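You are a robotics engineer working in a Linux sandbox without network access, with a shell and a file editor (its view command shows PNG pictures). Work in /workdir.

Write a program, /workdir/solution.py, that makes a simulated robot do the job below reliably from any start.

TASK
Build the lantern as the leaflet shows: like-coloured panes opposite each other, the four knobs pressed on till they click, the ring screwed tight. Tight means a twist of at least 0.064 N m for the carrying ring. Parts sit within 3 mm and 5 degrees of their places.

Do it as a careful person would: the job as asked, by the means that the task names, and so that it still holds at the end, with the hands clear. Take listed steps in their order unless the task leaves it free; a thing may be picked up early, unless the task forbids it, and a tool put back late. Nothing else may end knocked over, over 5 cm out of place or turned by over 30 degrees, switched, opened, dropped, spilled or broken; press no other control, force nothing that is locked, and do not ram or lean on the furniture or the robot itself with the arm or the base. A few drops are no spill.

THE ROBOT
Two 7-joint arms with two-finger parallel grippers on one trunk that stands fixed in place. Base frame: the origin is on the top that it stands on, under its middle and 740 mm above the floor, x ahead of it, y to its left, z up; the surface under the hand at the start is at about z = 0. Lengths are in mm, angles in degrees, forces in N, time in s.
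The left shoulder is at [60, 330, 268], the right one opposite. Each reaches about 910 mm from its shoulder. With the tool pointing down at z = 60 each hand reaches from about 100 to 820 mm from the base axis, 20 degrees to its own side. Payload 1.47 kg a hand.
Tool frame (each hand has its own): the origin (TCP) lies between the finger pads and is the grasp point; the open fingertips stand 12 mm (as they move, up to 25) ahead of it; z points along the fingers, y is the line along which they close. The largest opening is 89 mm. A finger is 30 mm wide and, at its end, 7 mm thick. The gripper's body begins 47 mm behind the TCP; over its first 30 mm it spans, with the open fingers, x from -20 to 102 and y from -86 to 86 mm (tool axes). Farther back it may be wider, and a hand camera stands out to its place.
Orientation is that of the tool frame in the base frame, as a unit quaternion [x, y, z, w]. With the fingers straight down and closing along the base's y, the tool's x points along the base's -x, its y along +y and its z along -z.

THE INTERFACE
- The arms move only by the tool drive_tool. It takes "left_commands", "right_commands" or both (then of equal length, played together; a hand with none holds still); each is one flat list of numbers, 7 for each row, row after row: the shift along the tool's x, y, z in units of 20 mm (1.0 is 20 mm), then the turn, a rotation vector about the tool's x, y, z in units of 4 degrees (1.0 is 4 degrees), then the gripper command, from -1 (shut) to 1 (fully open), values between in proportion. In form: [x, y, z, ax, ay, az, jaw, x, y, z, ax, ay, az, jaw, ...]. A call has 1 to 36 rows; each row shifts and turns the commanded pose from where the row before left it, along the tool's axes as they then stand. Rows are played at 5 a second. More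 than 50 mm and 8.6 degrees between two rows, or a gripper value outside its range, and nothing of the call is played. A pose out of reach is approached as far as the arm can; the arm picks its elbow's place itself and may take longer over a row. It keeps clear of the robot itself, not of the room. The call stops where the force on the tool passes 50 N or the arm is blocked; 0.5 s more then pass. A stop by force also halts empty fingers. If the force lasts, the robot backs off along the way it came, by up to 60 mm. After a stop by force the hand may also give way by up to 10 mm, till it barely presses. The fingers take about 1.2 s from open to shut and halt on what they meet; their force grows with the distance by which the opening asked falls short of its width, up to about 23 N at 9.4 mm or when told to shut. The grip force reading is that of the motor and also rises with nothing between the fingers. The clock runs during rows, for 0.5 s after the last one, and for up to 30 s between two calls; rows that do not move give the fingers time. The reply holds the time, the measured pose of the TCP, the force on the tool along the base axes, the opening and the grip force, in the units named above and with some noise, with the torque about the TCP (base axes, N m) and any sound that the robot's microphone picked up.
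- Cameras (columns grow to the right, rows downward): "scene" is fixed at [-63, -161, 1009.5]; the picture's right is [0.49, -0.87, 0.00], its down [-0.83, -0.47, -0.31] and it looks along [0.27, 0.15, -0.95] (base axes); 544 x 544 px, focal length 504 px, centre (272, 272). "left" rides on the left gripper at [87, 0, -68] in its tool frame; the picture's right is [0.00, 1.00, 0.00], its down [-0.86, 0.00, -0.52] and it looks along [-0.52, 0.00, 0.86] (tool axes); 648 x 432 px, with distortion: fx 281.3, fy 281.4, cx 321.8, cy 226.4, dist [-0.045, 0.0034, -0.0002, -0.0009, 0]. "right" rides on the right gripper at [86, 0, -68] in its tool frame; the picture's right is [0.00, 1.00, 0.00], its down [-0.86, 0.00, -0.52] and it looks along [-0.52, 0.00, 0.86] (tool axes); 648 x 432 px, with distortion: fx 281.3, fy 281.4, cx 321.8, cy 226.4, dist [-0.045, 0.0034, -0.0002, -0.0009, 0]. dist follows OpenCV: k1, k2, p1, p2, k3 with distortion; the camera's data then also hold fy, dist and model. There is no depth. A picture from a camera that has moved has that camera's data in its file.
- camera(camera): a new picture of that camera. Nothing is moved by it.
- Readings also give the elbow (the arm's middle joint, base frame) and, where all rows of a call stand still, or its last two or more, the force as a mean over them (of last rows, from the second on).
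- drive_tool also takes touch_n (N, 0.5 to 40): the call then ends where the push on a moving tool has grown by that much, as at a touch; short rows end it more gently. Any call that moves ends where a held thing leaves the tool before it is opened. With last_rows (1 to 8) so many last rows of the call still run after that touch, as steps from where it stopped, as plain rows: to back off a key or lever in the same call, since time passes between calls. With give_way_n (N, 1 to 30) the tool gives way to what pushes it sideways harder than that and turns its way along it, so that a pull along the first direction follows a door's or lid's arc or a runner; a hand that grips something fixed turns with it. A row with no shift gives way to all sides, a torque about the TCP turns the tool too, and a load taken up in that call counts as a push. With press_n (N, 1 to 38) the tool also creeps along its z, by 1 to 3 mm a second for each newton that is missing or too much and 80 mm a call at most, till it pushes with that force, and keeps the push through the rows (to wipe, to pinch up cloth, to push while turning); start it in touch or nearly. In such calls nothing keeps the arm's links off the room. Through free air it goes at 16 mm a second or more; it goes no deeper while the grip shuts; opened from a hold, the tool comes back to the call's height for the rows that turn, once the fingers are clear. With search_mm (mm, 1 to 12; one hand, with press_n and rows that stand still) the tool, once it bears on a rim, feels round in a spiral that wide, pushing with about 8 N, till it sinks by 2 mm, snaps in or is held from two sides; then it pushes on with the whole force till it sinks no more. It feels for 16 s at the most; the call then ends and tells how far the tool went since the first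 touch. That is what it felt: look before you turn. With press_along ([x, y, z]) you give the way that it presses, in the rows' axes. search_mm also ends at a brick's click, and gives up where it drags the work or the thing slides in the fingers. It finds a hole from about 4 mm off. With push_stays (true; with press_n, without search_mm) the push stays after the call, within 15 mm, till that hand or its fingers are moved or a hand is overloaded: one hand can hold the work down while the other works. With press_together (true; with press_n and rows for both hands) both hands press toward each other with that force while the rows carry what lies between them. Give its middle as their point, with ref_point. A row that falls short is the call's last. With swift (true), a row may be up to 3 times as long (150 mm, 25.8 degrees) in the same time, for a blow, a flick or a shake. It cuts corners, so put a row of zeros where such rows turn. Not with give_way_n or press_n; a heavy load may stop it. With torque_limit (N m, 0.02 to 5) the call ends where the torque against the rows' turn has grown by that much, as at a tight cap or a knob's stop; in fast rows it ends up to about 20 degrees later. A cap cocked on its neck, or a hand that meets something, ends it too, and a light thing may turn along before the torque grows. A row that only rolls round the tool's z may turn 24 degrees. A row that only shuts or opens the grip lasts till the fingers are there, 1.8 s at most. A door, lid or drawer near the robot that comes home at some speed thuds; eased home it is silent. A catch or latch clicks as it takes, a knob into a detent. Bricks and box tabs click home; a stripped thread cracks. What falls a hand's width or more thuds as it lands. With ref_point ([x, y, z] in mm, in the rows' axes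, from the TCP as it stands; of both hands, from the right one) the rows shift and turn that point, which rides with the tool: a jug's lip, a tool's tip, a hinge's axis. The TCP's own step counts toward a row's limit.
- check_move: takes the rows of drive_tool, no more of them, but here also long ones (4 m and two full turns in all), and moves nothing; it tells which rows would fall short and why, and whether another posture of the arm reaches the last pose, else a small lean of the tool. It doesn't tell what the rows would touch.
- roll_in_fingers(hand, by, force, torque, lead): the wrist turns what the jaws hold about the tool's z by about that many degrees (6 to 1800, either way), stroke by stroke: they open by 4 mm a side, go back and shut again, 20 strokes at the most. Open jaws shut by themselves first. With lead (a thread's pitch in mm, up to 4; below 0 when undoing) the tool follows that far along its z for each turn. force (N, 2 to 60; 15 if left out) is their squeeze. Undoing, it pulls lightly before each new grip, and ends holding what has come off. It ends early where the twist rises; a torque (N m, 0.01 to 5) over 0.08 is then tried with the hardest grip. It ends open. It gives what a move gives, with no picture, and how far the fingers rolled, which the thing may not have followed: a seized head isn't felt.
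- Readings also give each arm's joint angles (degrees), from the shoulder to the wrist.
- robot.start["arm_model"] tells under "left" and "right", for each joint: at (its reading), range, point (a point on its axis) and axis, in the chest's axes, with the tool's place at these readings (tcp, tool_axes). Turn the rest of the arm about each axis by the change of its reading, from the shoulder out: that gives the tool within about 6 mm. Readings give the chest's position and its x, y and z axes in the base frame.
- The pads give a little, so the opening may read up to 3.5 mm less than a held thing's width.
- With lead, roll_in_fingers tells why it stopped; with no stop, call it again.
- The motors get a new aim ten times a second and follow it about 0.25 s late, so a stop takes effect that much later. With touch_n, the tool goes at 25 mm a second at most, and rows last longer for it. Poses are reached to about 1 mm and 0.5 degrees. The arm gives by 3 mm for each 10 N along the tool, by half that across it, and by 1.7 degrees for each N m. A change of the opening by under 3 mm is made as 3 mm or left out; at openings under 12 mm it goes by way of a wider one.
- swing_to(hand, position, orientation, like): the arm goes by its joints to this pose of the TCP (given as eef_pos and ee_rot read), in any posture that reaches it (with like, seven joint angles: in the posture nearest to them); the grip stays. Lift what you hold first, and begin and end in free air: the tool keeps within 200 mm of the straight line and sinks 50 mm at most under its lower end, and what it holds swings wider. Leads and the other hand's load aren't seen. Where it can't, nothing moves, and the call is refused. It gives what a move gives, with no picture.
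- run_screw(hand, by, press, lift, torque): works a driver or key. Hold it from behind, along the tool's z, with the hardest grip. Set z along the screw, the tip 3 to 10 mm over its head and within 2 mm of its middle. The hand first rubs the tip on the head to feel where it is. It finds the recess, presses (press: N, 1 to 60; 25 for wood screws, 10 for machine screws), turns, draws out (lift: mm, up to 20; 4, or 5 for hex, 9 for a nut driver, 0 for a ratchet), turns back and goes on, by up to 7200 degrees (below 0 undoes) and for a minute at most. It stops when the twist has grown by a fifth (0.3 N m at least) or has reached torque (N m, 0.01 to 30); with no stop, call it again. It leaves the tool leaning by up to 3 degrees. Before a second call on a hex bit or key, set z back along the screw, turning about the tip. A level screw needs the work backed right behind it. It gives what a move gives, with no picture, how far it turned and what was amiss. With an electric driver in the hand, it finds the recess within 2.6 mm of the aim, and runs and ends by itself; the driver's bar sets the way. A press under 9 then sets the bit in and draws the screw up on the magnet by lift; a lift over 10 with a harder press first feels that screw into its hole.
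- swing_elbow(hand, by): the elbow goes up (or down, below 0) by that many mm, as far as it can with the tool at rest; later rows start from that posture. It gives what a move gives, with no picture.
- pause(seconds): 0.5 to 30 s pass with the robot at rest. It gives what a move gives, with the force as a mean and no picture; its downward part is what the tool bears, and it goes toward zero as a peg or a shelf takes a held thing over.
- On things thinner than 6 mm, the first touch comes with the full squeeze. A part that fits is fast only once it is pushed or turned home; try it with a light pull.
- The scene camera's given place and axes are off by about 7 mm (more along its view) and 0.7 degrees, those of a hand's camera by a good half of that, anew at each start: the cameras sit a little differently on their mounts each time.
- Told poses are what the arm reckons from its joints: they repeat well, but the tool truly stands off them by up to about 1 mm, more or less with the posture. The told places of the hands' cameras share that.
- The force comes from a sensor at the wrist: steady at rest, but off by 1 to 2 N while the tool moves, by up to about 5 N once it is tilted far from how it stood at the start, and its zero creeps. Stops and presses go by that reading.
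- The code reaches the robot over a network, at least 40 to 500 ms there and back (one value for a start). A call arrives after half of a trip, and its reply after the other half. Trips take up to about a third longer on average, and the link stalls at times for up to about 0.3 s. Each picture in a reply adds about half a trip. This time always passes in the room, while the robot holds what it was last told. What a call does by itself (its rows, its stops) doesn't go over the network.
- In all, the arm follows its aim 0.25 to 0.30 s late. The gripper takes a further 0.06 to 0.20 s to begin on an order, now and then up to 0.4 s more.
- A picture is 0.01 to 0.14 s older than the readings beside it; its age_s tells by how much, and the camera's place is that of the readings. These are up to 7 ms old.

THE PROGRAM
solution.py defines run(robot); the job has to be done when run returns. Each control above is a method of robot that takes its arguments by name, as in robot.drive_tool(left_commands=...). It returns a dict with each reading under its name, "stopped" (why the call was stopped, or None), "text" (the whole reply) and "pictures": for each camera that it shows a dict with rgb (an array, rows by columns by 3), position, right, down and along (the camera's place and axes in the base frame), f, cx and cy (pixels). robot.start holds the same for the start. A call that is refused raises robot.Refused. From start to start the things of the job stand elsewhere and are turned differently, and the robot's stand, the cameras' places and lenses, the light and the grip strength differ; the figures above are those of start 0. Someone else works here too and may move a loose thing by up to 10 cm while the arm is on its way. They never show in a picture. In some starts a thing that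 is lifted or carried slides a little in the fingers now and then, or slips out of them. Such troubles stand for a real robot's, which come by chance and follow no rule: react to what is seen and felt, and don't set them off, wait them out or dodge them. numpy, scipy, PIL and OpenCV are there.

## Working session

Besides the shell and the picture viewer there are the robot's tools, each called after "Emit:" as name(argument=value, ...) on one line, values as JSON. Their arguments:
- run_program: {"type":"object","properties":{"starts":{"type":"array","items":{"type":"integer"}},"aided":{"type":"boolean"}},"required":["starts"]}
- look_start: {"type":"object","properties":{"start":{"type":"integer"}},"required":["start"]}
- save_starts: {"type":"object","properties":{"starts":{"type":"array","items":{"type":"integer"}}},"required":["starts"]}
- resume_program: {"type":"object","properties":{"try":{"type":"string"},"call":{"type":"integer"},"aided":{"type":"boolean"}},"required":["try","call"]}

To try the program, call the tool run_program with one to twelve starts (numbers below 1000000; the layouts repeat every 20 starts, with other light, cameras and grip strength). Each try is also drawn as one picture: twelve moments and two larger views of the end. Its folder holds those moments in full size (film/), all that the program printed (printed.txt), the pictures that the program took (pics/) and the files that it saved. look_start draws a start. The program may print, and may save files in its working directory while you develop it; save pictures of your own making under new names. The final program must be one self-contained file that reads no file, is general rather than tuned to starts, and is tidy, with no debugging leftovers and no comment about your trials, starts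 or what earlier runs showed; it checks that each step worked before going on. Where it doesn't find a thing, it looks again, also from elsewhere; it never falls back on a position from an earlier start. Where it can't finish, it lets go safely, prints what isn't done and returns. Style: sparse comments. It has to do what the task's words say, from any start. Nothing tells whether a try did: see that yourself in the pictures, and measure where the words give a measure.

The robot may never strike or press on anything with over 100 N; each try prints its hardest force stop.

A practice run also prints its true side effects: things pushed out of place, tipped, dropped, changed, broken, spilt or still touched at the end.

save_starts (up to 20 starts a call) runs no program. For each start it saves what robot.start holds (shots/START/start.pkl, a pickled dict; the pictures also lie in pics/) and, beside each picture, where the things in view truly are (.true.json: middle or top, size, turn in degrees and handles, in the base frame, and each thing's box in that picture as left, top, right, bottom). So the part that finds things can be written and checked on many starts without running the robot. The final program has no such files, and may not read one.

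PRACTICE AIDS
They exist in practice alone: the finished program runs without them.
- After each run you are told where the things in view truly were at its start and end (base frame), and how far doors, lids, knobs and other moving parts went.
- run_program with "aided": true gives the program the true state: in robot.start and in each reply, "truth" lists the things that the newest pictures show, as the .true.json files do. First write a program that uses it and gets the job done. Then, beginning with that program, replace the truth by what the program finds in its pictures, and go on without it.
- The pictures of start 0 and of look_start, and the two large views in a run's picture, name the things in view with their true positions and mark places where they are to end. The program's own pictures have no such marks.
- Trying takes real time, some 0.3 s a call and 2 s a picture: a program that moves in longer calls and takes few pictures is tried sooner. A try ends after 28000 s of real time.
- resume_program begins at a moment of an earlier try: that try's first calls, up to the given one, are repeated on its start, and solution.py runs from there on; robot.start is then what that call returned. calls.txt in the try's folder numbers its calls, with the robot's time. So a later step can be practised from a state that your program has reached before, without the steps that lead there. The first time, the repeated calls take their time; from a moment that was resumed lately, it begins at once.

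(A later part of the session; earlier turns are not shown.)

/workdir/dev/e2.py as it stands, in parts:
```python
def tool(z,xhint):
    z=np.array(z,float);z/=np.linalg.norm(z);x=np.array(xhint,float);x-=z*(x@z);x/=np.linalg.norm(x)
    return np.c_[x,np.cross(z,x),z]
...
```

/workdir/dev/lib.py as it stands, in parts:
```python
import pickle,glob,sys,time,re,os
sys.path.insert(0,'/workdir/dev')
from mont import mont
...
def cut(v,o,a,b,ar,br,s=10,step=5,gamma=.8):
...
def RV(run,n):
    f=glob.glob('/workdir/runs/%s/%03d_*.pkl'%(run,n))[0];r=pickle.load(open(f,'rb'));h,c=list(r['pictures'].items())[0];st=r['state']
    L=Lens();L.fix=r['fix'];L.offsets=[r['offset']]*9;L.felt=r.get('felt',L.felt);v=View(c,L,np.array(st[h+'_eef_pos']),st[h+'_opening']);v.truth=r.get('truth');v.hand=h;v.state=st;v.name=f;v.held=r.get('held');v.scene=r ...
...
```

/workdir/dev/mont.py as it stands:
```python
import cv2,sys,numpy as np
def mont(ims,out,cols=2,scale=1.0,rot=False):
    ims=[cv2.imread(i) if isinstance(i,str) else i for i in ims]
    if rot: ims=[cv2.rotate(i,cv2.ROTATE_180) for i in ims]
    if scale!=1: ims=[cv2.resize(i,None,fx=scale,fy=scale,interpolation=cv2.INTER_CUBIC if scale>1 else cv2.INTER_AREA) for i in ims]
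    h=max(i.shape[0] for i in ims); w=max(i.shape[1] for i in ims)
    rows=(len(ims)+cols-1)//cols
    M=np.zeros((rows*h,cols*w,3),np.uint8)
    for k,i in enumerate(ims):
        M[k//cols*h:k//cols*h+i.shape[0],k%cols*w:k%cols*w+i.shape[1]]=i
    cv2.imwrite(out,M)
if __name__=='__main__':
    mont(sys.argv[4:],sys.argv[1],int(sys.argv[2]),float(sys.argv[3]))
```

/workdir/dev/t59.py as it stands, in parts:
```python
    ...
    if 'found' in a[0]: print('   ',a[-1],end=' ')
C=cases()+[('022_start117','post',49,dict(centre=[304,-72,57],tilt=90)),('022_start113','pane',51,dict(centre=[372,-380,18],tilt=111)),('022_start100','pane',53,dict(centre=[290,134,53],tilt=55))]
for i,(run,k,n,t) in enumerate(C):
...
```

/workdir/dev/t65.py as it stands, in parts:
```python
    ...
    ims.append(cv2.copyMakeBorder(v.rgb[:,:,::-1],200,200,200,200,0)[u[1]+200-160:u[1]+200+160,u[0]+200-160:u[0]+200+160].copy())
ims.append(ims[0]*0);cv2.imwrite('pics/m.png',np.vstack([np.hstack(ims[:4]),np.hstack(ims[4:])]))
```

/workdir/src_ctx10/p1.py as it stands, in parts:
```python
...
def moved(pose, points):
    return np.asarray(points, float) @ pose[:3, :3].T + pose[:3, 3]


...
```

```bash
cd /workdir && awk '/STEP mount post/{c++} c>=3' runs/022_start117/log.txt | head -120 | cut -c1-170
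```

```text
STEP mount post @387
 route left cost 0.5 (339.9 -70.7 133.3 | yaw 89.7 tilt 179.8 dir 93) [ 55.   2.   0. 103.  -0.  75. 145.]
  388.6 l [352.8 274.2 297.6] e [-0.1  0.7 -0.4] F [-0.4  0.4 -2.3] Tz 0.01 op 14.1 
  391.1 l [340.5 -70.2 297.5] e [0.6 0.5 0.2] F [-0.3  0.2 -1.7] Tz -0.02 op 14.1 {'swing': [55.0, 2.0, 0.0, 103.0, -0.0, 75.0, 145.0]}
  393.8 l [340.  -71.3 181.6] e [ 0.1 -0.6  0.3] F [-0.4  0.2 -1.7] Tz -0.02 op 14.1 
  pic 044_over_post
  load post [-0.  -0.   0.3] [-0. -0.  0.] q 0.84
  held post at [340.1 -72.5 143.7] tilt 0 dir 172 TRUE d [ 0.1 -1.5 -0.3] tilt 0 yaw -90.0
  lantern [ 0.2  0.4 -0.3] 0.1 matched 0.75 1
  395.2 l [340.1 -69.2 182. ] e [-0.2  1.   0.4] F [-0.3  0.3 -1.7] Tz -0.02 op 14.1 
  397.1 l [340.1 -69.1 153.3] e [-0.2  1.1 -0.3] F [-0.3  0.3 -1.7] Tz -0.01 op 14.1 {'touch_n': 7}
  399.0 l [340.3 -69.7 148.8] e [0.  0.5 5.2] F [-0.2  0.2 -0.2] Tz -0.01 op 14.1 {'touch_n': 7} stopped in row 5 (left hand): touch
  probe 0.0 0.0 short by 15.2 [ 0.1 -0.1  1.5]
  400.1 l [339.7 -69.2 154.3] e [-0.6  0.5  0.7] F [-0.3  0.3 -1.8] Tz -0.02 op 14.1 
  401.1 l [340.2 -67.8 153.7] e [-0.1  0.1  0.1] F [-0.5  0.3 -1.7] Tz -0.01 op 14.1 {'touch_n': 7}
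  403.0 l [340.3 -67.3 149. ] e [0.  0.6 5.4] F [-0.6  0.1 -0.1] Tz -0.01 op 14.1 {'touch_n': 7} stopped in row 5 (left hand): touch
  probe 2.3 0.0 short by 15.4 [-0.3 -0.2  1.6]
  403.9 l [340.  -67.4 152.9] e [-0.3 -0.1 -0.1] F [-0.3  0.4 -1.9] Tz -0.01 op 14.1 
  405.1 l [340.2 -72.6 152.6] e [-0.  -0.1 -0.4] F [-0.5  0.6 -1.8] Tz -0.01 op 14.1 {'touch_n': 7}
  407.0 l [340.1 -73.5 148.7] e [-0.1 -1.   5.1] F [-0.7  0.3 -0.2] Tz -0.01 op 14.1 {'touch_n': 7} stopped in row 5 (left hand): touch
  probe -2.3 0.0 short by 15.1 [-0.4  0.   1.5]
  407.9 l [339.8 -72.9 152.6] e [-0.3  0.6 -0.1] F [-0.4  0.3 -1.7] Tz -0.01 op 14.1 
  408.9 l [337.8 -70.7 152.9] e [-0.5  0.6  0.2] F [-0.4  0.3 -1.7] Tz -0.01 op 14.1 {'touch_n': 7}
  410.8 l [338.3 -71.4 149.1] e [ 0.  -0.1  5.5] F [-0.5  0.7  0.1] Tz -0.01 op 14.1 {'touch_n': 7} stopped in row 5 (left hand): touch
  probe -1.2 -2.0 short by 15.5 [-0.2  0.4  1.8]
  411.8 l [339.  -70.2 152.8] e [ 0.7  1.2 -0.3] F [-0.5  0.4 -1.8] Tz -0.01 op 14.1 
  412.8 l [342.  -67.9 152.9] e [-0.2  1.2 -0.2] F [-0.6  0.4 -1.8] Tz 0.0 op 14.1 {'touch_n': 7}
  414.6 l [341.6 -68.5 148.9] e [-0.6  0.6  5.3] F [-0.4  0.1  0. ] Tz -0.01 op 14.1 {'touch_n': 7} stopped in row 5 (left hand): touch
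  probe 1.2 2.0 short by 15.3 [-0.1 -0.2  1.7]
  415.6 l [341.7 -68.2 152.6] e [ 0.1  0.3 -0.3] F [-0.3  0.3 -1.7] Tz -0.02 op 14.1 
  416.5 l [338.7 -68.3 152.8] e [ 0.4  0.7 -0.1] F [-0.3  0.1 -1.8] Tz -0.01 op 14.1 {'touch_n': 7}
  418.3 l [338.4 -68.4 148.8] e [0.1 0.6 5.2] F [-0.4  0.1 -0.3] Tz -0.01 op 14.1 {'touch_n': 7} stopped in row 5 (left hand): touch
  probe 1.2 -2.0 short by 15.2 [-0.1 -0.2  1.4]
  419.2 l [338.3 -68.5 152.3] e [-0.1 -0.1 -0.5] F [-0.4  0.2 -1.9] Tz -0.01 op 14.1 
  420.1 l [342.2 -71.1 152.4] e [-0.   0.3 -0.4] F [-0.4  0.4 -1.7] Tz -0.01 op 14.1 {'touch_n': 7}
  422.2 l [342.6 -72.5 148.4] e [ 0.4 -1.1  4.8] F [-0.9  0.4  0.1] Tz 0.0 op 14.1 {'touch_n': 7} stopped in row 5 (left hand): touch
  probe -1.1 2.0 short by 14.8 [-0.6  0.1  1.8]
  423.1 l [342.3 -71.7 152. ] e [-0.3  0.8 -0.4] F [-0.5  0.1 -1.6] Tz -0.01 op 14.1 
  424.3 l [340.2 -64.3 152.1] e [-0.1  1.5 -0.3] F [-0.1  0.3 -1.7] Tz -0.01 op 14.1 {'touch_n': 7}
  426.2 l [340.6 -65.6 148.8] e [0.3 0.2 5.2] F [-0.7  0.1  0. ] Tz -0.01 op 14.1 {'touch_n': 7} stopped in row 5 (left hand): touch
  probe 4.4 0.0 short by 15.2 [-0.4 -0.2  1.7]
  427.2 l [339.9 -64.6 153. ] e [-0.7  1.   0.2] F [-0.5  0.5 -1.7] Tz -0.01 op 14.1 
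  428.3 l [339.9 -73.7 153.1] e [-0.3  0.9  0.3] F [-0.6  0.4 -1.8] Tz -0.01 op 14.1 {'touch_n': 7}
  430.4 l [340.  -74.8 148.2] e [-0.2 -0.2  4.6] F [-0.7  0.5  0.1] Tz 0.0 op 14.1 {'touch_n': 7} stopped in row 5 (left hand): touch
  probe -4.4 0.0 short by 14.6 [-0.4  0.2  1.8]
  431.4 l [339.5 -73.9 152.1] e [-0.5  0.9 -0.1] F [-0.6  0.6 -1.8] Tz -0.02 op 14.1 
  432.3 l [337.1 -73.  152.1] e [-0.6  0.7 -0.1] F [-0.1  0.2 -1.7] Tz -0.02 op 14.1 {'touch_n': 7}
  434.3 l [337.5 -73.3 148.8] e [-0.2  0.4  5.2] F [-0.3  0.1  0.1] Tz -0.01 op 14.1 {'touch_n': 7} stopped in row 5 (left hand): touch
  probe -3.6 -2.6 short by 15.2 [ 0.  -0.2  1.8]
  435.2 l [337.  -72.5 152.1] e [-0.5  0.8 -0.7] F [-0.3  0.2 -1.7] Tz -0.01 op 14.1 
  436.4 l [342.5 -65.9 152.2] e [-0.4  0.7 -0.6] F [-0.1  0.3 -1.8] Tz -0.01 op 14.1 {'touch_n': 7}
  438.2 l [342.2 -66.5 148.7] e [-0.7  0.1  5.1] F [-0.2  0.3 -0.1] Tz -0.01 op 14.1 {'touch_n': 7} stopped in row 5 (left hand): touch
  probe 3.6 2.6 short by 15.1 [0.1 0.  1.6]
  439.1 l [342.9 -66.2 152.4] e [ 0.7  0.3 -0.3] F [-0.3  0.3 -1.7] Tz -0.01 op 14.1 
  440.3 l [343.5 -73.2 152.6] e [ 0.7  0.6 -0.1] F [-0.2  0.5 -1.6] Tz -0.02 op 14.1 {'touch_n': 7}
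  442.3 l [343.7 -73.9 148.5] e [ 0.9 -0.1  4.9] F [-0.4  0.2 -0.2] Tz 0.0 op 14.1 {'touch_n': 7} stopped in row 5 (left hand): touch
  probe -3.6 2.6 short by 14.9 [-0.1 -0.1  1.5]
  443.2 l [343.3 -73.3 152.1] e [-0.4  0.6 -0.4] F [-0.5  0.4 -1.6] Tz -0.01 op 14.1 
  444.3 l [337.4 -66.1 152.6] e [-0.3  0.5  0.1] F [-0.3  0.3 -1.5] Tz -0.01 op 14.1 {'touch_n': 7}
  446.2 l [337.5 -67.1 148.4] e [-0.2 -0.5  4.8] F [-0.7  0.4  0. ] Tz -0.01 op 14.1 {'touch_n': 7} stopped in row 5 (left hand): touch
  probe 3.6 -2.6 short by 14.8 [-0.4  0.1  1.7]
  447.2 l [337.  -66.4 152. ] e [-0.5  0.7 -0.4] F [-0.3  0.4 -1.7] Tz -0.02 op 14.1 
  448.4 l [344.3 -67.8 152.8] e [-0.1  1.   0.4] F [-0.4  0.4 -1.8] Tz -0.02 op 14.1 {'touch_n': 7}
  450.3 l [344.4 -68.9 148.4] e [-0.  -0.1  4.8] F [-0.4  0.2 -0.2] Tz -0.01 op 14.1 {'touch_n': 7} stopped in row 5 (left hand): touch
  probe 1.4 4.2 short by 14.8 [-0.1 -0.1  1.5]
  451.3 l [344.1 -68.2 152. ] e [-0.3  0.7 -0.4] F [-0.5  0.5 -1.7] Tz -0.01 op 14.1 
  452.4 l [336.  -70.7 152.2] e [-0.1  0.8 -0.2] F [-0.3  0.5 -1.4] Tz -0.01 op 14.1 {'touch_n': 7}
  454.4 l [336.1 -70.7 147.8] e [0.  0.8 4.2] F [-0.3 -0.1  0. ] Tz -0.02 op 14.1 {'touch_n': 7} stopped in row 5 (left hand): touch
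  probe -1.4 -4.2 short by 14.2 [ 0.  -0.4  1.7]
  455.4 l [336.3 -70.1 151.7] e [ 0.2  0.6 -0.1] F [-0.3  0.4 -1.7] Tz -0.01 op 14.1 
  456.5 l [344.3 -71.5 152. ] e [-0.1  0.1  0.2] F [-0.3  0.4 -1.5] Tz -0.01 op 14.1 {'touch_n': 7}
  458.7 l [344.1 -72.3 148. ] e [-0.3 -0.7  4.4] F [-0.5  0.6  0. ] Tz -0.01 op 14.1 {'touch_n': 7} stopped in row 5 (left hand): touch
  probe -1.4 4.2 short by 14.4 [-0.2  0.3  1.7]
  459.6 l [345.  -71.2 151.6] e [ 0.9  1.1 -0.4] F [-0.3  0.5 -1.6] Tz -0.01 op 14.1 
  460.7 l [336.3 -67.7 152. ] e [ 0.2  1.1 -0. ] F [-0.1  0.5 -1.6] Tz -0.01 op 14.1 {'touch_n': 7}
  462.7 l [336.4 -68.9 147.9] e [ 0.3 -0.1  4.3] F [-0.3  0.4 -0.2] Tz -0.01 op 14.1 {'touch_n': 7} stopped in row 5 (left hand): touch
  probe 1.4 -4.2 short by 14.3 [0.  0.1 1.5]
  463.6 l [335.7 -67.4 151.9] e [-0.7  1.5  0. ] F [-0.3  0.5 -1.8] Tz -0.01 op 14.1 
FAILED the post does not go into its seat
STEP mount post @464
 route left cost 0.9 (341.0 -71.0 133.6 | yaw -0.2 tilt 179.8 dir 3) [ 55.   2.   0. 103.  -0.  75.  55.]
  464.7 l [340.  -68.7 181. ] e [-0.3  1.5 -0.6] F [-0.1  0.  -1.8] Tz -0.02 op 14.1 
  466.1 l [339.9 -68.7 296.4] e [-0.   2.  -0.9] F [-0.1  0.3 -2. ] Tz -0.02 op 14.1 
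  468.8 l [341.2 -70.9 297.7] e [0.2 0.1 0.1] F [-0.4  0.4 -1.9] Tz -0.02 op 14.1 {'swing': [55.0, 2.0, 0.0, 103.0, -0.0, 75.0, 55.0]}
  470.7 l [340.3 -70.7 181.6] e [-0.7  0.3  0. ] F [-0.3  0.4 -1.9] Tz -0.01 op 14.1 
  pic 045_over_post
  load post [  0.   -0.1 -10.2] [-0. -0.  0.] q 0.33
  held post at [338.8 -70.9 143.9] tilt 0 dir -25 TRUE d [-4.2  0.1 -1.1] tilt 11 yaw 180.0
  lantern [ 0.5 -0.7 -0.2] 0.2 matched 0.61 1
  472.0 l [342.7 -71.6 182.2] e [ 1.1 -0.   0.6] F [-0.3  0.5 -1.8] Tz -0.02 op 14.1 
  474.0 l [343.4 -71.6 153.5] e [ 1.8 -0.  -0.1] F [-0.2  0.4 -1.4] Tz -0.01 op 14.1 {'touch_n': 7}
  475.8 l [343.5 -71.8 143.6] e [ 1.9 -0.2  0. ] F [ 0.3  0.5 -1.6] Tz -0.01 op 14.1 {'touch_n': 7}
  477.8 l [343.5 -72.3 132.3] e [ 1.9 -0.7  6.7] F [0.  0.4 0.2] Tz -0.01 op 14.1 {'touch_n': 7} stopped in row 6 (left hand): touch
  probe 0.0 0.0 short by -1.3 [ 0.3 -0.1  2. ]
  479.1 l [343.5 -72.3 132.2] e [ 0.   0.  -0.1] F [-0.5  0.5 -0.3] Tz -0.01 op 32.8 
  480.6 l [342.5 -71.3 156.9] e [-0.1  0.6 -0.4] F [-0.4  0.5 -0.3] Tz -0.01 op 32.8 
  481.7 l [341.2 -71.3 181.7] e [-0.4  0.3  0.1] F [-0.3  0.4 -0.2] Tz -0.01 op 32.8 
  pic 046_done_post
  fitted post at [340.9 -71.5  96. ] tilt 0 dir 0 TRUE d [36.9  0.5 39. ] tilt 90 yaw -21.0
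  verify [-3.8 -3.6  0.3] tilt 0.0 matched 0.33
 route left cost 0.1 (323.7 -71.5 216.5 | yaw -0.0 tilt 172.0 dir -0) [ 60.  -1.   0. 119.  -8.  58.  64.]
  484.3 l [324.7 -71.4 216.3] e [ 1.   0.1 -0.2] F [-0.2  0.7 -0.4] Tz -0.02 op 32.8 
  486.0 l [324.8 -71.5 216.1] e [ 1.1  0.  -0.4] F [-0.3  0.7 -0.4] Tz -0.03 op 88.8 
  pic 047_view
 route left cost 1.0 (340.9 -88.7 216.5 | yaw 90.0 tilt 172.0 dir 90) [ 58.  12.  -0. 101.  -4.  74. 150.]
  490.0 l [341.6 -89.4 217.1] e [ 0.7 -0.7  0.6] F [-0.2  0.3 -0.2] Tz -0.01 op 88.8 
  pic 048_view
  fitted post at [340.9 -71.5  96. ] tilt 0 dir 0 TRUE d [36.9  0.5 39. ] tilt 90 yaw -21.0
  verify [ 1.  -1.6 -0.1] tilt 0.0 matched 0.29
  fitted post at [340.9 -71.5  96. ] tilt 0 dir 0 TRUE d [36.9  0.5 39. ] tilt 90 yaw -21.0
  verify [-1.8 -0.1  0. ] tilt 0.0 matched 0.12
FAILED the post is not in its seat
STEP search post @490
 route left cost 0.1 (340.9 -33.6 207.2 | yaw 90.0 tilt 172.0 dir 90) [ 55.   4.  -0. 113.  -5.  70. 147.]
  492.6 l [340.6 -32.7 207.1] e [-0.3  0.9 -0.1] F [-0.2  0.6  0.1] Tz -0.03 op 88.8 
  pic 049_view
 route left cost 0.9 (378.8 -71.5 207.2 | yaw -0.0 tilt 172.0 dir -0) [ 54.   5.  -0. 114.  -8.  56.  58.]
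  496.7 l [379.  -71.5 207.8] e [0.2 0.  0.6] F [-0.6  0.6 -0.3] Tz -0.02 op 88.8 
  pic 050_view
 route left cost 1.9 (340.9 -109.5 207.2 | yaw -90.0 tilt 172.0 dir -90) [ 56.   6.   0. 114.   6.  54. -37.]
```

```bash
cd /workdir && cat > dev/t66.py <<'EOF'
import sys;sys.path.insert(0,'/workdir/dev')
from lib import *
ims=[]
for run,n in (('022_start117',44),('022_start117',45),('022_start100',34),('022_start102',41),('022_start104',38),('022_start106',42),('022_start111',37),('021_start88',52),('021_start89',71),('022_start113',43)):
    f=[x for x in sorted(glob.glob('runs/%s/*over_post.pkl'%run)) if int(os.path.basename(x)[:3])>=n][0]
    v=RV(run,int(os.path.basename(f)[:3]));P=v.tool@v.held
    ims.append(cut(v,moved(P,(7,0,0)),P[:3,1],P[:3,2],(-12,12),(-14,50),s=10,step=8))
    ims.append(None)
ims=[i for i in ims if i is not None]
v=RV('022_start117',44);full=cv2.resize(v.rgb[:,170:470,::-1],None,fx=1.48,fy=1.48)[:640]
cv2.imwrite('pics/m.png',np.vstack([np.hstack(ims[:5]),np.hstack(ims[5:])]));cv2.imwrite('pics/m2.png',cv2.resize(v.rgb[:,220:420,::-1],None,fx=2.5,fy=2.5,interpolation=cv2.INTER_CUBIC))
EOF
python3 dev/t66.py
```

```text
(no output)
```

View /workdir/pics/m.png

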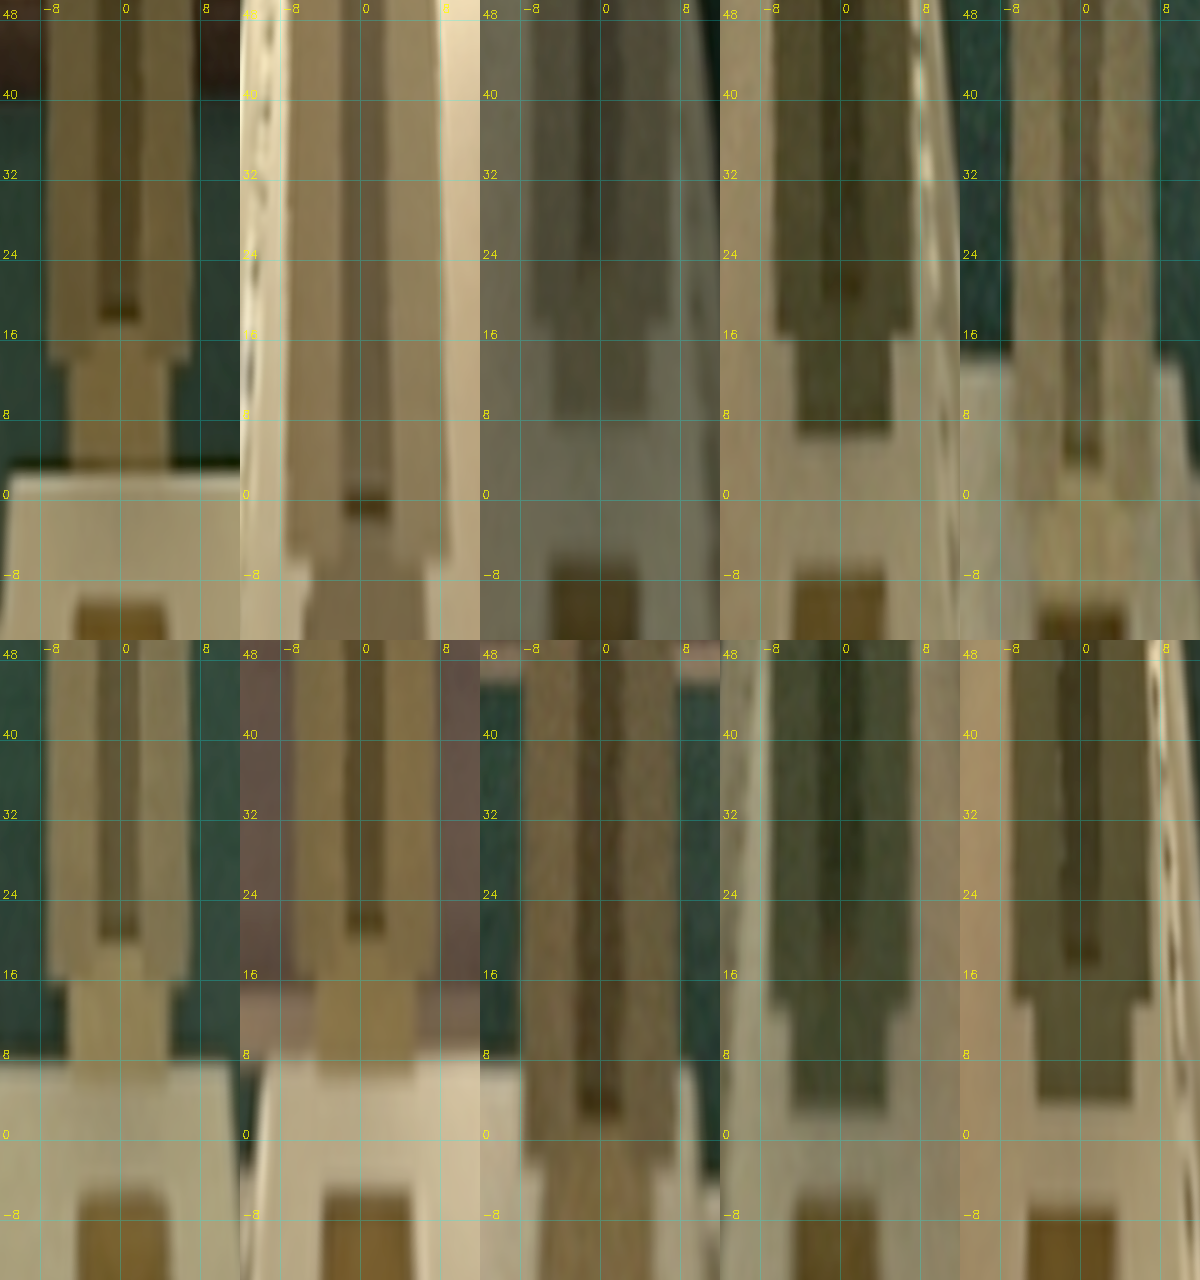

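View /workdir/pics/m2.png

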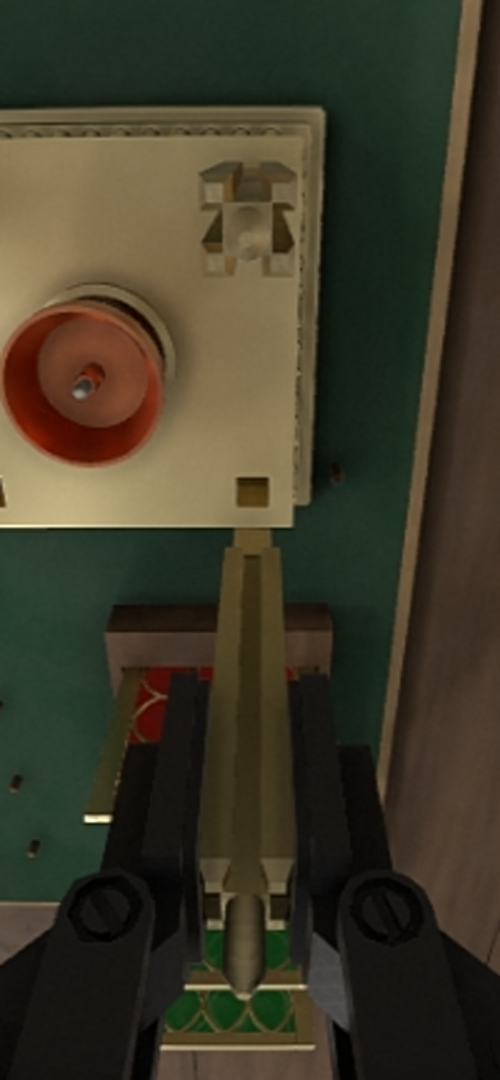

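```bash
cd /workdir; wc -l src/*; cat src/p1*.py src/p2*.py
```

```text
   185 src/p1.py
   203 src/p2.py
   304 src/p3.py
   278 src/p4.py
   336 src/p5.py
   282 src/p6.py
   180 src/p7.py
   308 src/p8.py
   382 src/p9.py
  2458 total
"""Builds the jali lantern: plinth, burner, posts, panes, roof, knobs and carrying ring.

Lengths are in mm and angles in degrees. A pose is a 4 x 4 matrix; a part's own frame has its
origin in the middle of its underside and z along its axis.
"""
from collections import namedtuple
from contextlib import suppress
from copy import copy
from functools import lru_cache
from itertools import chain, islice, product

import cv2
import numpy as np
from scipy.optimize import minimize
from scipy.spatial.transform import Rotation

UP = np.array([0.0, 0.0, 1.0])
CORNERS = list(product((1, -1), (-1, 1)))


class Failed(Exception):
    """A step did not work."""


# ---------------------------------------------------------------- geometry

def shift(x=0.0, y=0.0, z=0.0):
    pose = np.eye(4)
    pose[:3, 3] = x, y, z
    return pose


def turn(x=0.0, y=0.0, z=0.0):
    pose = np.eye(4)
    pose[:3, :3] = cv2.Rodrigues(np.radians(np.array([x, y, z], float)))[0]
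    return pose


def flat(x, y, z, yaw):
    return shift(x, y, z) @ turn(z=yaw)


def nudged(pose, step):
    return pose @ shift(*step[:3]) @ turn(*step[3:6])


def moved(pose, points):
    return np.asarray(points, float) @ pose[:3, :3].T + pose[:3, 3]


def inverse(pose):
    return np.linalg.inv(pose)


def length(vector):
    return np.linalg.norm(vector, axis=-1)


def heading(vector):
    return np.degrees(np.arctan2(vector[1], vector[0]))


def tilt(pose):
    return np.degrees(np.arccos(np.clip(pose[2, 2], -1, 1)))


def apart(a, b):
    return length(a[:3, 3] - b[:3, 3])


def rotation_between(a, b):
    return np.degrees(Rotation.from_matrix(a[:3, :3].T @ b[:3, :3]).as_rotvec())


def between(a, b, share):
    pose = a @ turn(*(rotation_between(a, b) * share))
    pose[:3, 3] += (b[:3, 3] - a[:3, 3]) * share
    return pose


def raised(pose, height):
    return shift(z=height) @ pose


def along(a, b, step):
    count = max(apart(a, b), 2.5 * length(rotation_between(a, b))) // step
    return [between(a, b, share) for share in np.linspace(0, 1, int(count) + 2)]


def through(poses, step):
    return [pose for a, b in zip(poses, poses[1:]) for pose in along(a, b, step)]


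def alike(a, b):
    return apart(a, b) < 12 and length(rotation_between(a, b)) < 18


def grid(*axes):
    return np.stack(np.meshgrid(*axes, indexing='ij'), -1).reshape(-1, len(axes))


def span(low, high, step):
    return np.linspace(low, high, int(np.ceil(abs(high - low) / step)) + 1)


def circle(radius, z, count=16):
    angle = np.arange(count) * 2 * np.pi / count
    return np.c_[radius * np.cos(angle), radius * np.sin(angle), np.full(count, z)]


class Box:
    """A box in a frame, its upright edges rounded; a cylinder when fully rounded."""

    def __init__(self, pose, x, y, z, rounding=0.0):
        limits = np.array([x, y, z], float)
        self.pose = pose @ shift(*limits.mean(1))
        self.half = np.abs(limits[:, 1] - limits[:, 0]) / 2
        self.rounding = rounding

    def distance(self, points):
        out = np.abs((points - self.pose[:3, 3]) @ self.pose[:3, :3]) - self.half
        x, y, z = out[..., 0] + self.rounding, out[..., 1] + self.rounding, out[..., 2]
        side = np.hypot(x.clip(0), y.clip(0)) + np.maximum(x, y).clip(None, 0) - self.rounding
        return np.hypot(side.clip(0), z.clip(0)) + np.maximum(side, z).clip(None, 0)

    def hides(self, origin, rays, margin, reach=np.inf):
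        start = (origin - self.pose[:3, 3]) @ self.pose[:3, :3]
        rate = 1 / (rays @ self.pose[:3, :3] + 1e-9)
        middle, half = -start * rate, (self.half + margin) * np.abs(rate)
        return (middle + half).min(-1).clip(None, reach) > (middle - half).max(-1).clip(0)


def block(pose, half, low, high):
    return Box(pose, (-half, half), (-half, half), (low, high))


def cylinder(pose, radius, low, high):
    return Box(pose, (-radius, radius), (-radius, radius), (low, high), radius)


# ---------------------------------------------------------------- the gripper

DOWN = turn(y=180)
CAMERA = shift(86.5, 0, -68) @ turn(y=-31.18) @ turn(z=90)


def fingertip(opening):
    """How far the fingertips stand ahead of the TCP."""
    return np.sqrt(55 ** 2 - (opening / 2 - 8.93) ** 2) - 30


def gripper_boxes(tool, opening):
    """The fingertips and fingers first, then the linkage, body, camera and wrist."""
    end, half, boxes = fingertip(opening), opening / 2, []
    for x, width, z in ((15.5, 7, (end - 10, end)), (16, 14, (end - 40, end - 10)), (12, 30, (end - 62, end - 34))):
        boxes += [Box(tool, (-x, x), (side * half, side * (half + width)), z) for side in (1, -1)]
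    reach = 54 + 0.36 * opening
    return boxes + [Box(tool, (-9, 9), (-reach, reach), (-72, -38)), Box(tool, (-24, 32), (-53, 53), (-160, -47)),
                    Box(tool, (-57, -24), (-30, 30), (-120, -83)), Box(tool, (32, 105), (-20, 20), (-100, -53)),
                    cylinder(tool, 40, -215, -110)]


@lru_cache(None)
def gripper_cloud(opening):
    """Points on the gripper's skin in the tool frame, and the room that each should keep."""
    points, room = [], []
    for index, box in enumerate(gripper_boxes(np.eye(4), opening)):
        step, margin = ((3.5, 0), (6, 1), (10, 3), (14, 7))[min(index // 2, 3)]
        cloud = moved(box.pose, grid(*[span(-half, half, step) for half in box.half]))
        cloud = cloud[np.abs(box.distance(cloud)) < step / 4]
        points.append(cloud)
        room.append(np.full(len(cloud), margin))
    return np.vstack(points), np.concatenate(room)


def clearance(points, room, boxes, most=40.0):
    """By how much the points stay clear of the boxes beyond the room they should keep."""
    low, high = (points - np.c_[room]).min(0), (points + np.c_[room]).max(0)
    for box in boxes:
        extent = np.abs(box.pose[:3, :3]) @ box.half + most
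        if (box.pose[:3, 3] + extent > low).all() and (box.pose[:3, 3] - extent < high).all():
            most = min(most, (box.distance(points) - room).min())
    return most


# ---------------------------------------------------------------- the arms

def flipped(joints):
    return abs(joints[4]) > 100 and joints[5] < 10


class Arm:
    """The kinematics of one arm, for many postures at once."""

    def __init__(self, model, chest):
        self.home, self.limits = np.array(model['at']), np.array(model['range'])
        self.points = np.array(model['point']) + chest
        self.axes = np.array(model['axis']) / length(model['axis'])[:, None]
        self.tool = shift(*(model['tcp'] + chest))
        self.tool[:3, :3] = Rotation.from_matrix(np.array(model['tool_axes']).T).as_matrix()

    def forward(self, joints):
        """The tool's poses, and a point on each joint's axis with that axis."""
        joints = np.atleast_2d(joints)
        poses, points, axes = np.tile(np.eye(4), (len(joints), 1, 1)), [], []
        for point, axis, angles in zip(self.points, self.axes, np.radians(joints - self.home).T):
            points.append(poses[:, :3, :3] @ point + poses[:, :3, 3])
            axes.append(poses[:, :3, :3] @ axis)
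            cross, angles = np.cross(np.eye(3), axis), angles[:, None, None]
            poses[:, :3, :3] = poses[:, :3, :3] @ (np.eye(3) + np.sin(angles) * cross + (1 - np.cos(angles)) * cross @ cross)
            poses[:, :3, 3] = points[-1] - poses[:, :3, :3] @ point
        return poses @ self.tool, np.stack(points, 1), np.stack(axes, 1)

    def strain(self, joints):
        """How awkward a posture is, and the slope of that."""
        low = np.maximum(0, self.limits[:, 0] + 25 - joints)
        high = np.maximum(0, joints - self.limits[:, 1] + 25)
        weights = np.array([0, 0.3, 1, 0, 0.1, 0, 0])
        return (weights * joints ** 2 + 8 * low ** 2 + 8 * high ** 2).sum(-1) / 1e3, weights * joints + 8 * (high - low)

    def solve(self, pose, seeds, rounds=40):
        joints = np.array(np.atleast_2d(seeds), float)
        for left in range(rounds, 0, -1):
            poses, points, axes = self.forward(joints)
            twist = Rotation.from_matrix(pose[:3, :3] @ poses[:, :3, :3].transpose(0, 2, 1)).as_rotvec()
            error = np.c_[pose[:3, 3] - poses[:, :3, 3], 200 * twist]
            slopes = np.concatenate([np.cross(axes, poses[:, None, :3, 3] - points), 200 * axes], 2)
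            undo = slopes @ np.linalg.inv(slopes.transpose(0, 2, 1) @ slopes + 50 * np.eye(6))
            change = np.degrees(undo @ error[..., None])
            if left > 6:
                ease = -0.25 * self.strain(joints)[1][..., None]
                change += np.clip(ease - undo @ slopes.transpose(0, 2, 1) @ ease, -60, 60)
            change = change[..., 0] * np.minimum(1, 20 / np.abs(change).max(1).clip(1e-9))
            joints = np.clip(joints + change, self.limits[:, 0] + 3, self.limits[:, 1] - 3)
        return joints[length(error) < 1]

    def postures(self, pose):
        """The distinct postures that reach a pose, the easiest first."""
        swivel = heading(pose[:3, 3] - 215 * pose[:3, 2] - self.points[0]) * self.axes[0, 2]
        wrists = ((0, 50), (0, -30), (90, 60), (-90, 60), (150, 60), (-150, 60))
        joints = self.solve(pose, [(swivel, 0, 0, 120, *wrist, roll) for wrist in wrists for roll in (-120, 0, 120)])
        found = []
        for posture in joints[np.argsort(self.strain(joints)[0])]:
            if all(np.abs(posture - other).max() > 25 for other in found):
                found.append(posture)
        return found

    def balls(self, joints):
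        """Balls that hold the forearm and the wrist in these postures: their middles and radii."""
        tools, points, axes = self.forward(joints)
        elbow, wrist, tail = points[:, 3], points[:, 5], tools[:, :3, 3] - 250 * tools[:, :3, 2]
        forearm = axes[:, 4] * ((elbow - wrist) * axes[:, 4]).sum(1, keepdims=True)
        middles = [elbow] + [wrist + forearm * share for share in span(1, 0, 0.2)] + [(wrist + tail) / 2, tail, tail + 40 * tools[:, :3, 2]]
        return np.vstack(middles), np.repeat([70, 65, 65, 68, 78, 84, 84, 68, 60, 54], len(tools))


class Hand:
    """One hand: its readings, the pose it was last told and what it holds."""

    def __init__(self, robot, name):
        self.robot, self.name = robot, name
        self.side = 1 if name == 'left' else -1
        self.arm = Arm(robot.start['arm_model'][name], np.array(robot.start['chest position']))
        self.base = self.arm.points[0]
        self.lens = Lens()
        self.part = self.held = self.bound_for = None
        self.way_out, self.barred, self.known_postures, self.heard = [], [], {}, ''
        self.parked = self.may_flip = False
        self.parking = flat(250, 540 * self.side, 400, 60 * self.side) @ DOWN
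        self.read(robot.start)
        self.aim = self.pose
        self.jaw = float(np.clip((self.opening - 43.9) / 44.9, -1, 1))

    def read(self, reply):
        self.pose = shift(*reply[self.name + '_eef_pos'])
        self.pose[:3, :3] = Rotation.from_quat(reply[self.name + '_ee_rot']).as_matrix()
        self.joints = np.array(reply[self.name + '_joint angles'])
        self.opening = reply[self.name + '_opening']
        self.force = np.array(reply[self.name + '_wrist_force'])
        self.torque = np.array(reply[self.name + '_ft_torque'])
        self.stopped = reply.get('stopped')
        self.leaning = 'blocked' in (self.stopped or '') or 'leant on' in reply.get('text', '')
        self.heard += ' '.join(line for line in reply.get('text', '').splitlines() if line.startswith('heard'))
        self.reply = reply  #D

    def postures(self, pose):
        """Postures for this pose or one very like it."""
        key = tuple(np.round(np.r_[pose[:3, 3] / 14, pose[:3, :3].ravel() * 14]))
        if key not in self.known_postures:
            self.known_postures[key] = self.arm.postures(pose)
        return [joints for joints in self.known_postures[key] if self.may_flip or not flipped(joints)]

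    def bars(self, goal, joints):
        """Whether a route like this one has proved impossible."""
        return any(np.abs(joints - route.joints).max() < 25 and alike(goal, route.goal) for route in self.barred)

    @property
    def roll(self):
        """The last joint's angle, counted about the tool's z."""
        return self.joints[6] * np.sign(self.arm.axes[6] @ self.arm.tool[:3, 2])

    @property
    def offering(self):
        return self.part is not None and self.part.state == 'offered'

    @property
    def slipping(self):
        """Whether a post or a pane has slid so far that it hangs by its very end."""
        return bool(self.bound_for) and self.part.kind in LONG and self.opening < UPRIGHT[self.part.kind][1] - 1

    def boxes(self):
        return gripper_boxes(self.pose, self.opening) + [cylinder(shift(*middle), radius, -radius, radius)
                                                         for middle, radius in zip(*self.arm.balls(self.joints))]

    def effort(self, joints):
        return np.abs(joints - self.joints).max() / 100 + 1.5 * self.parked

    def rows(self, start, end, step, twist):
        change = rotation_between(start, end)
        count = int(np.ceil(max(1, apart(start, end) / step, length(change) / twist)))
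        move = (end[:3, 3] - start[:3, 3]) / count / 20
        return [[*(move @ between(start, end, i / count)[:3, :3]), *(change / count / 4), self.jaw] for i in range(count)]

    def still(self, count):
        return [[0] * 6 + [self.jaw]] * count

    def drive(self, rows, **options):
        for first in range(0, len(rows), 36):
            commands = {self.name + '_commands': [float(value) for row in rows[first:first + 36] for value in row]}
            self.read(self.robot.drive_tool(**commands, **options))
            note(self, options)  #D
            if self.stopped:
                self.aim = self.pose
                break
        self.check_load()
        if options and self.leaning:
            raise Failed(f'the {self.name} arm meets something')

    def check_load(self):
        part = self.part
        if part and (self.opening < 1.2 or 'held thing left' in (self.stopped or '')):
            self.read(self.robot.pause(seconds=2))
            if self.opening < 1.2:
                part.lose(self.pose @ self.held)
                self.part = None
            raise Failed(f'the {part.kind.name} slipped')

    def go(self, pose, step=30, twist=8, wait=0, **options):
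        rows = self.rows(self.aim, pose, step, twist) + self.still(wait)
        self.aim = pose
        self.drive(rows, **options)

    def can_go(self, *poses):
        rows = [row for a, b in zip((self.aim,) + poses, poses) for row in self.rows(a, b, 120, 30)]
        reply = self.robot.check_move(**{self.name + '_commands': [float(value) for row in rows for value in row]})
        log('   check', reply['text']) if 'fall short' in reply['text'] else None  #D
        return self.name + ' hand would fall short' not in reply

    def grip(self, width):
        self.jaw = float(np.clip((width - 43.9) / 44.9, -1, 1)) if width else -1.0
        self.drive(self.still(1))

    def open(self, width):
        if abs(self.opening - width) > 2:
            self.grip(width)

    def swing(self, joints, pose=None):
        pose, self.stopped = self.arm.forward(joints)[0][0] if pose is None else pose, None
        try:
            self.read(self.robot.swing_to(hand=self.name, position=pose[:3, 3].tolist(), like=joints.tolist(),
                                          orientation=Rotation.from_matrix(pose[:3, :3]).as_quat().tolist()))
        except self.robot.Refused as error:
            log('   refused', joints.round(), error)  #D
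            return False
        self.aim = self.pose if self.stopped else pose
        note(self, {'swing': joints.round().tolist()})  #D
        self.check_load()
        return not self.stopped

    def look(self, tag=''):
        """A picture; the hand must be at rest and touch nothing."""
        reply = self.robot.camera(camera=self.name)
        view = View(reply['pictures'][self.name], self.lens, self.pose[:3, 3], self.opening)
        self.aim = view.tool
        keep(self, reply, view, tag)  #D
        return view
```

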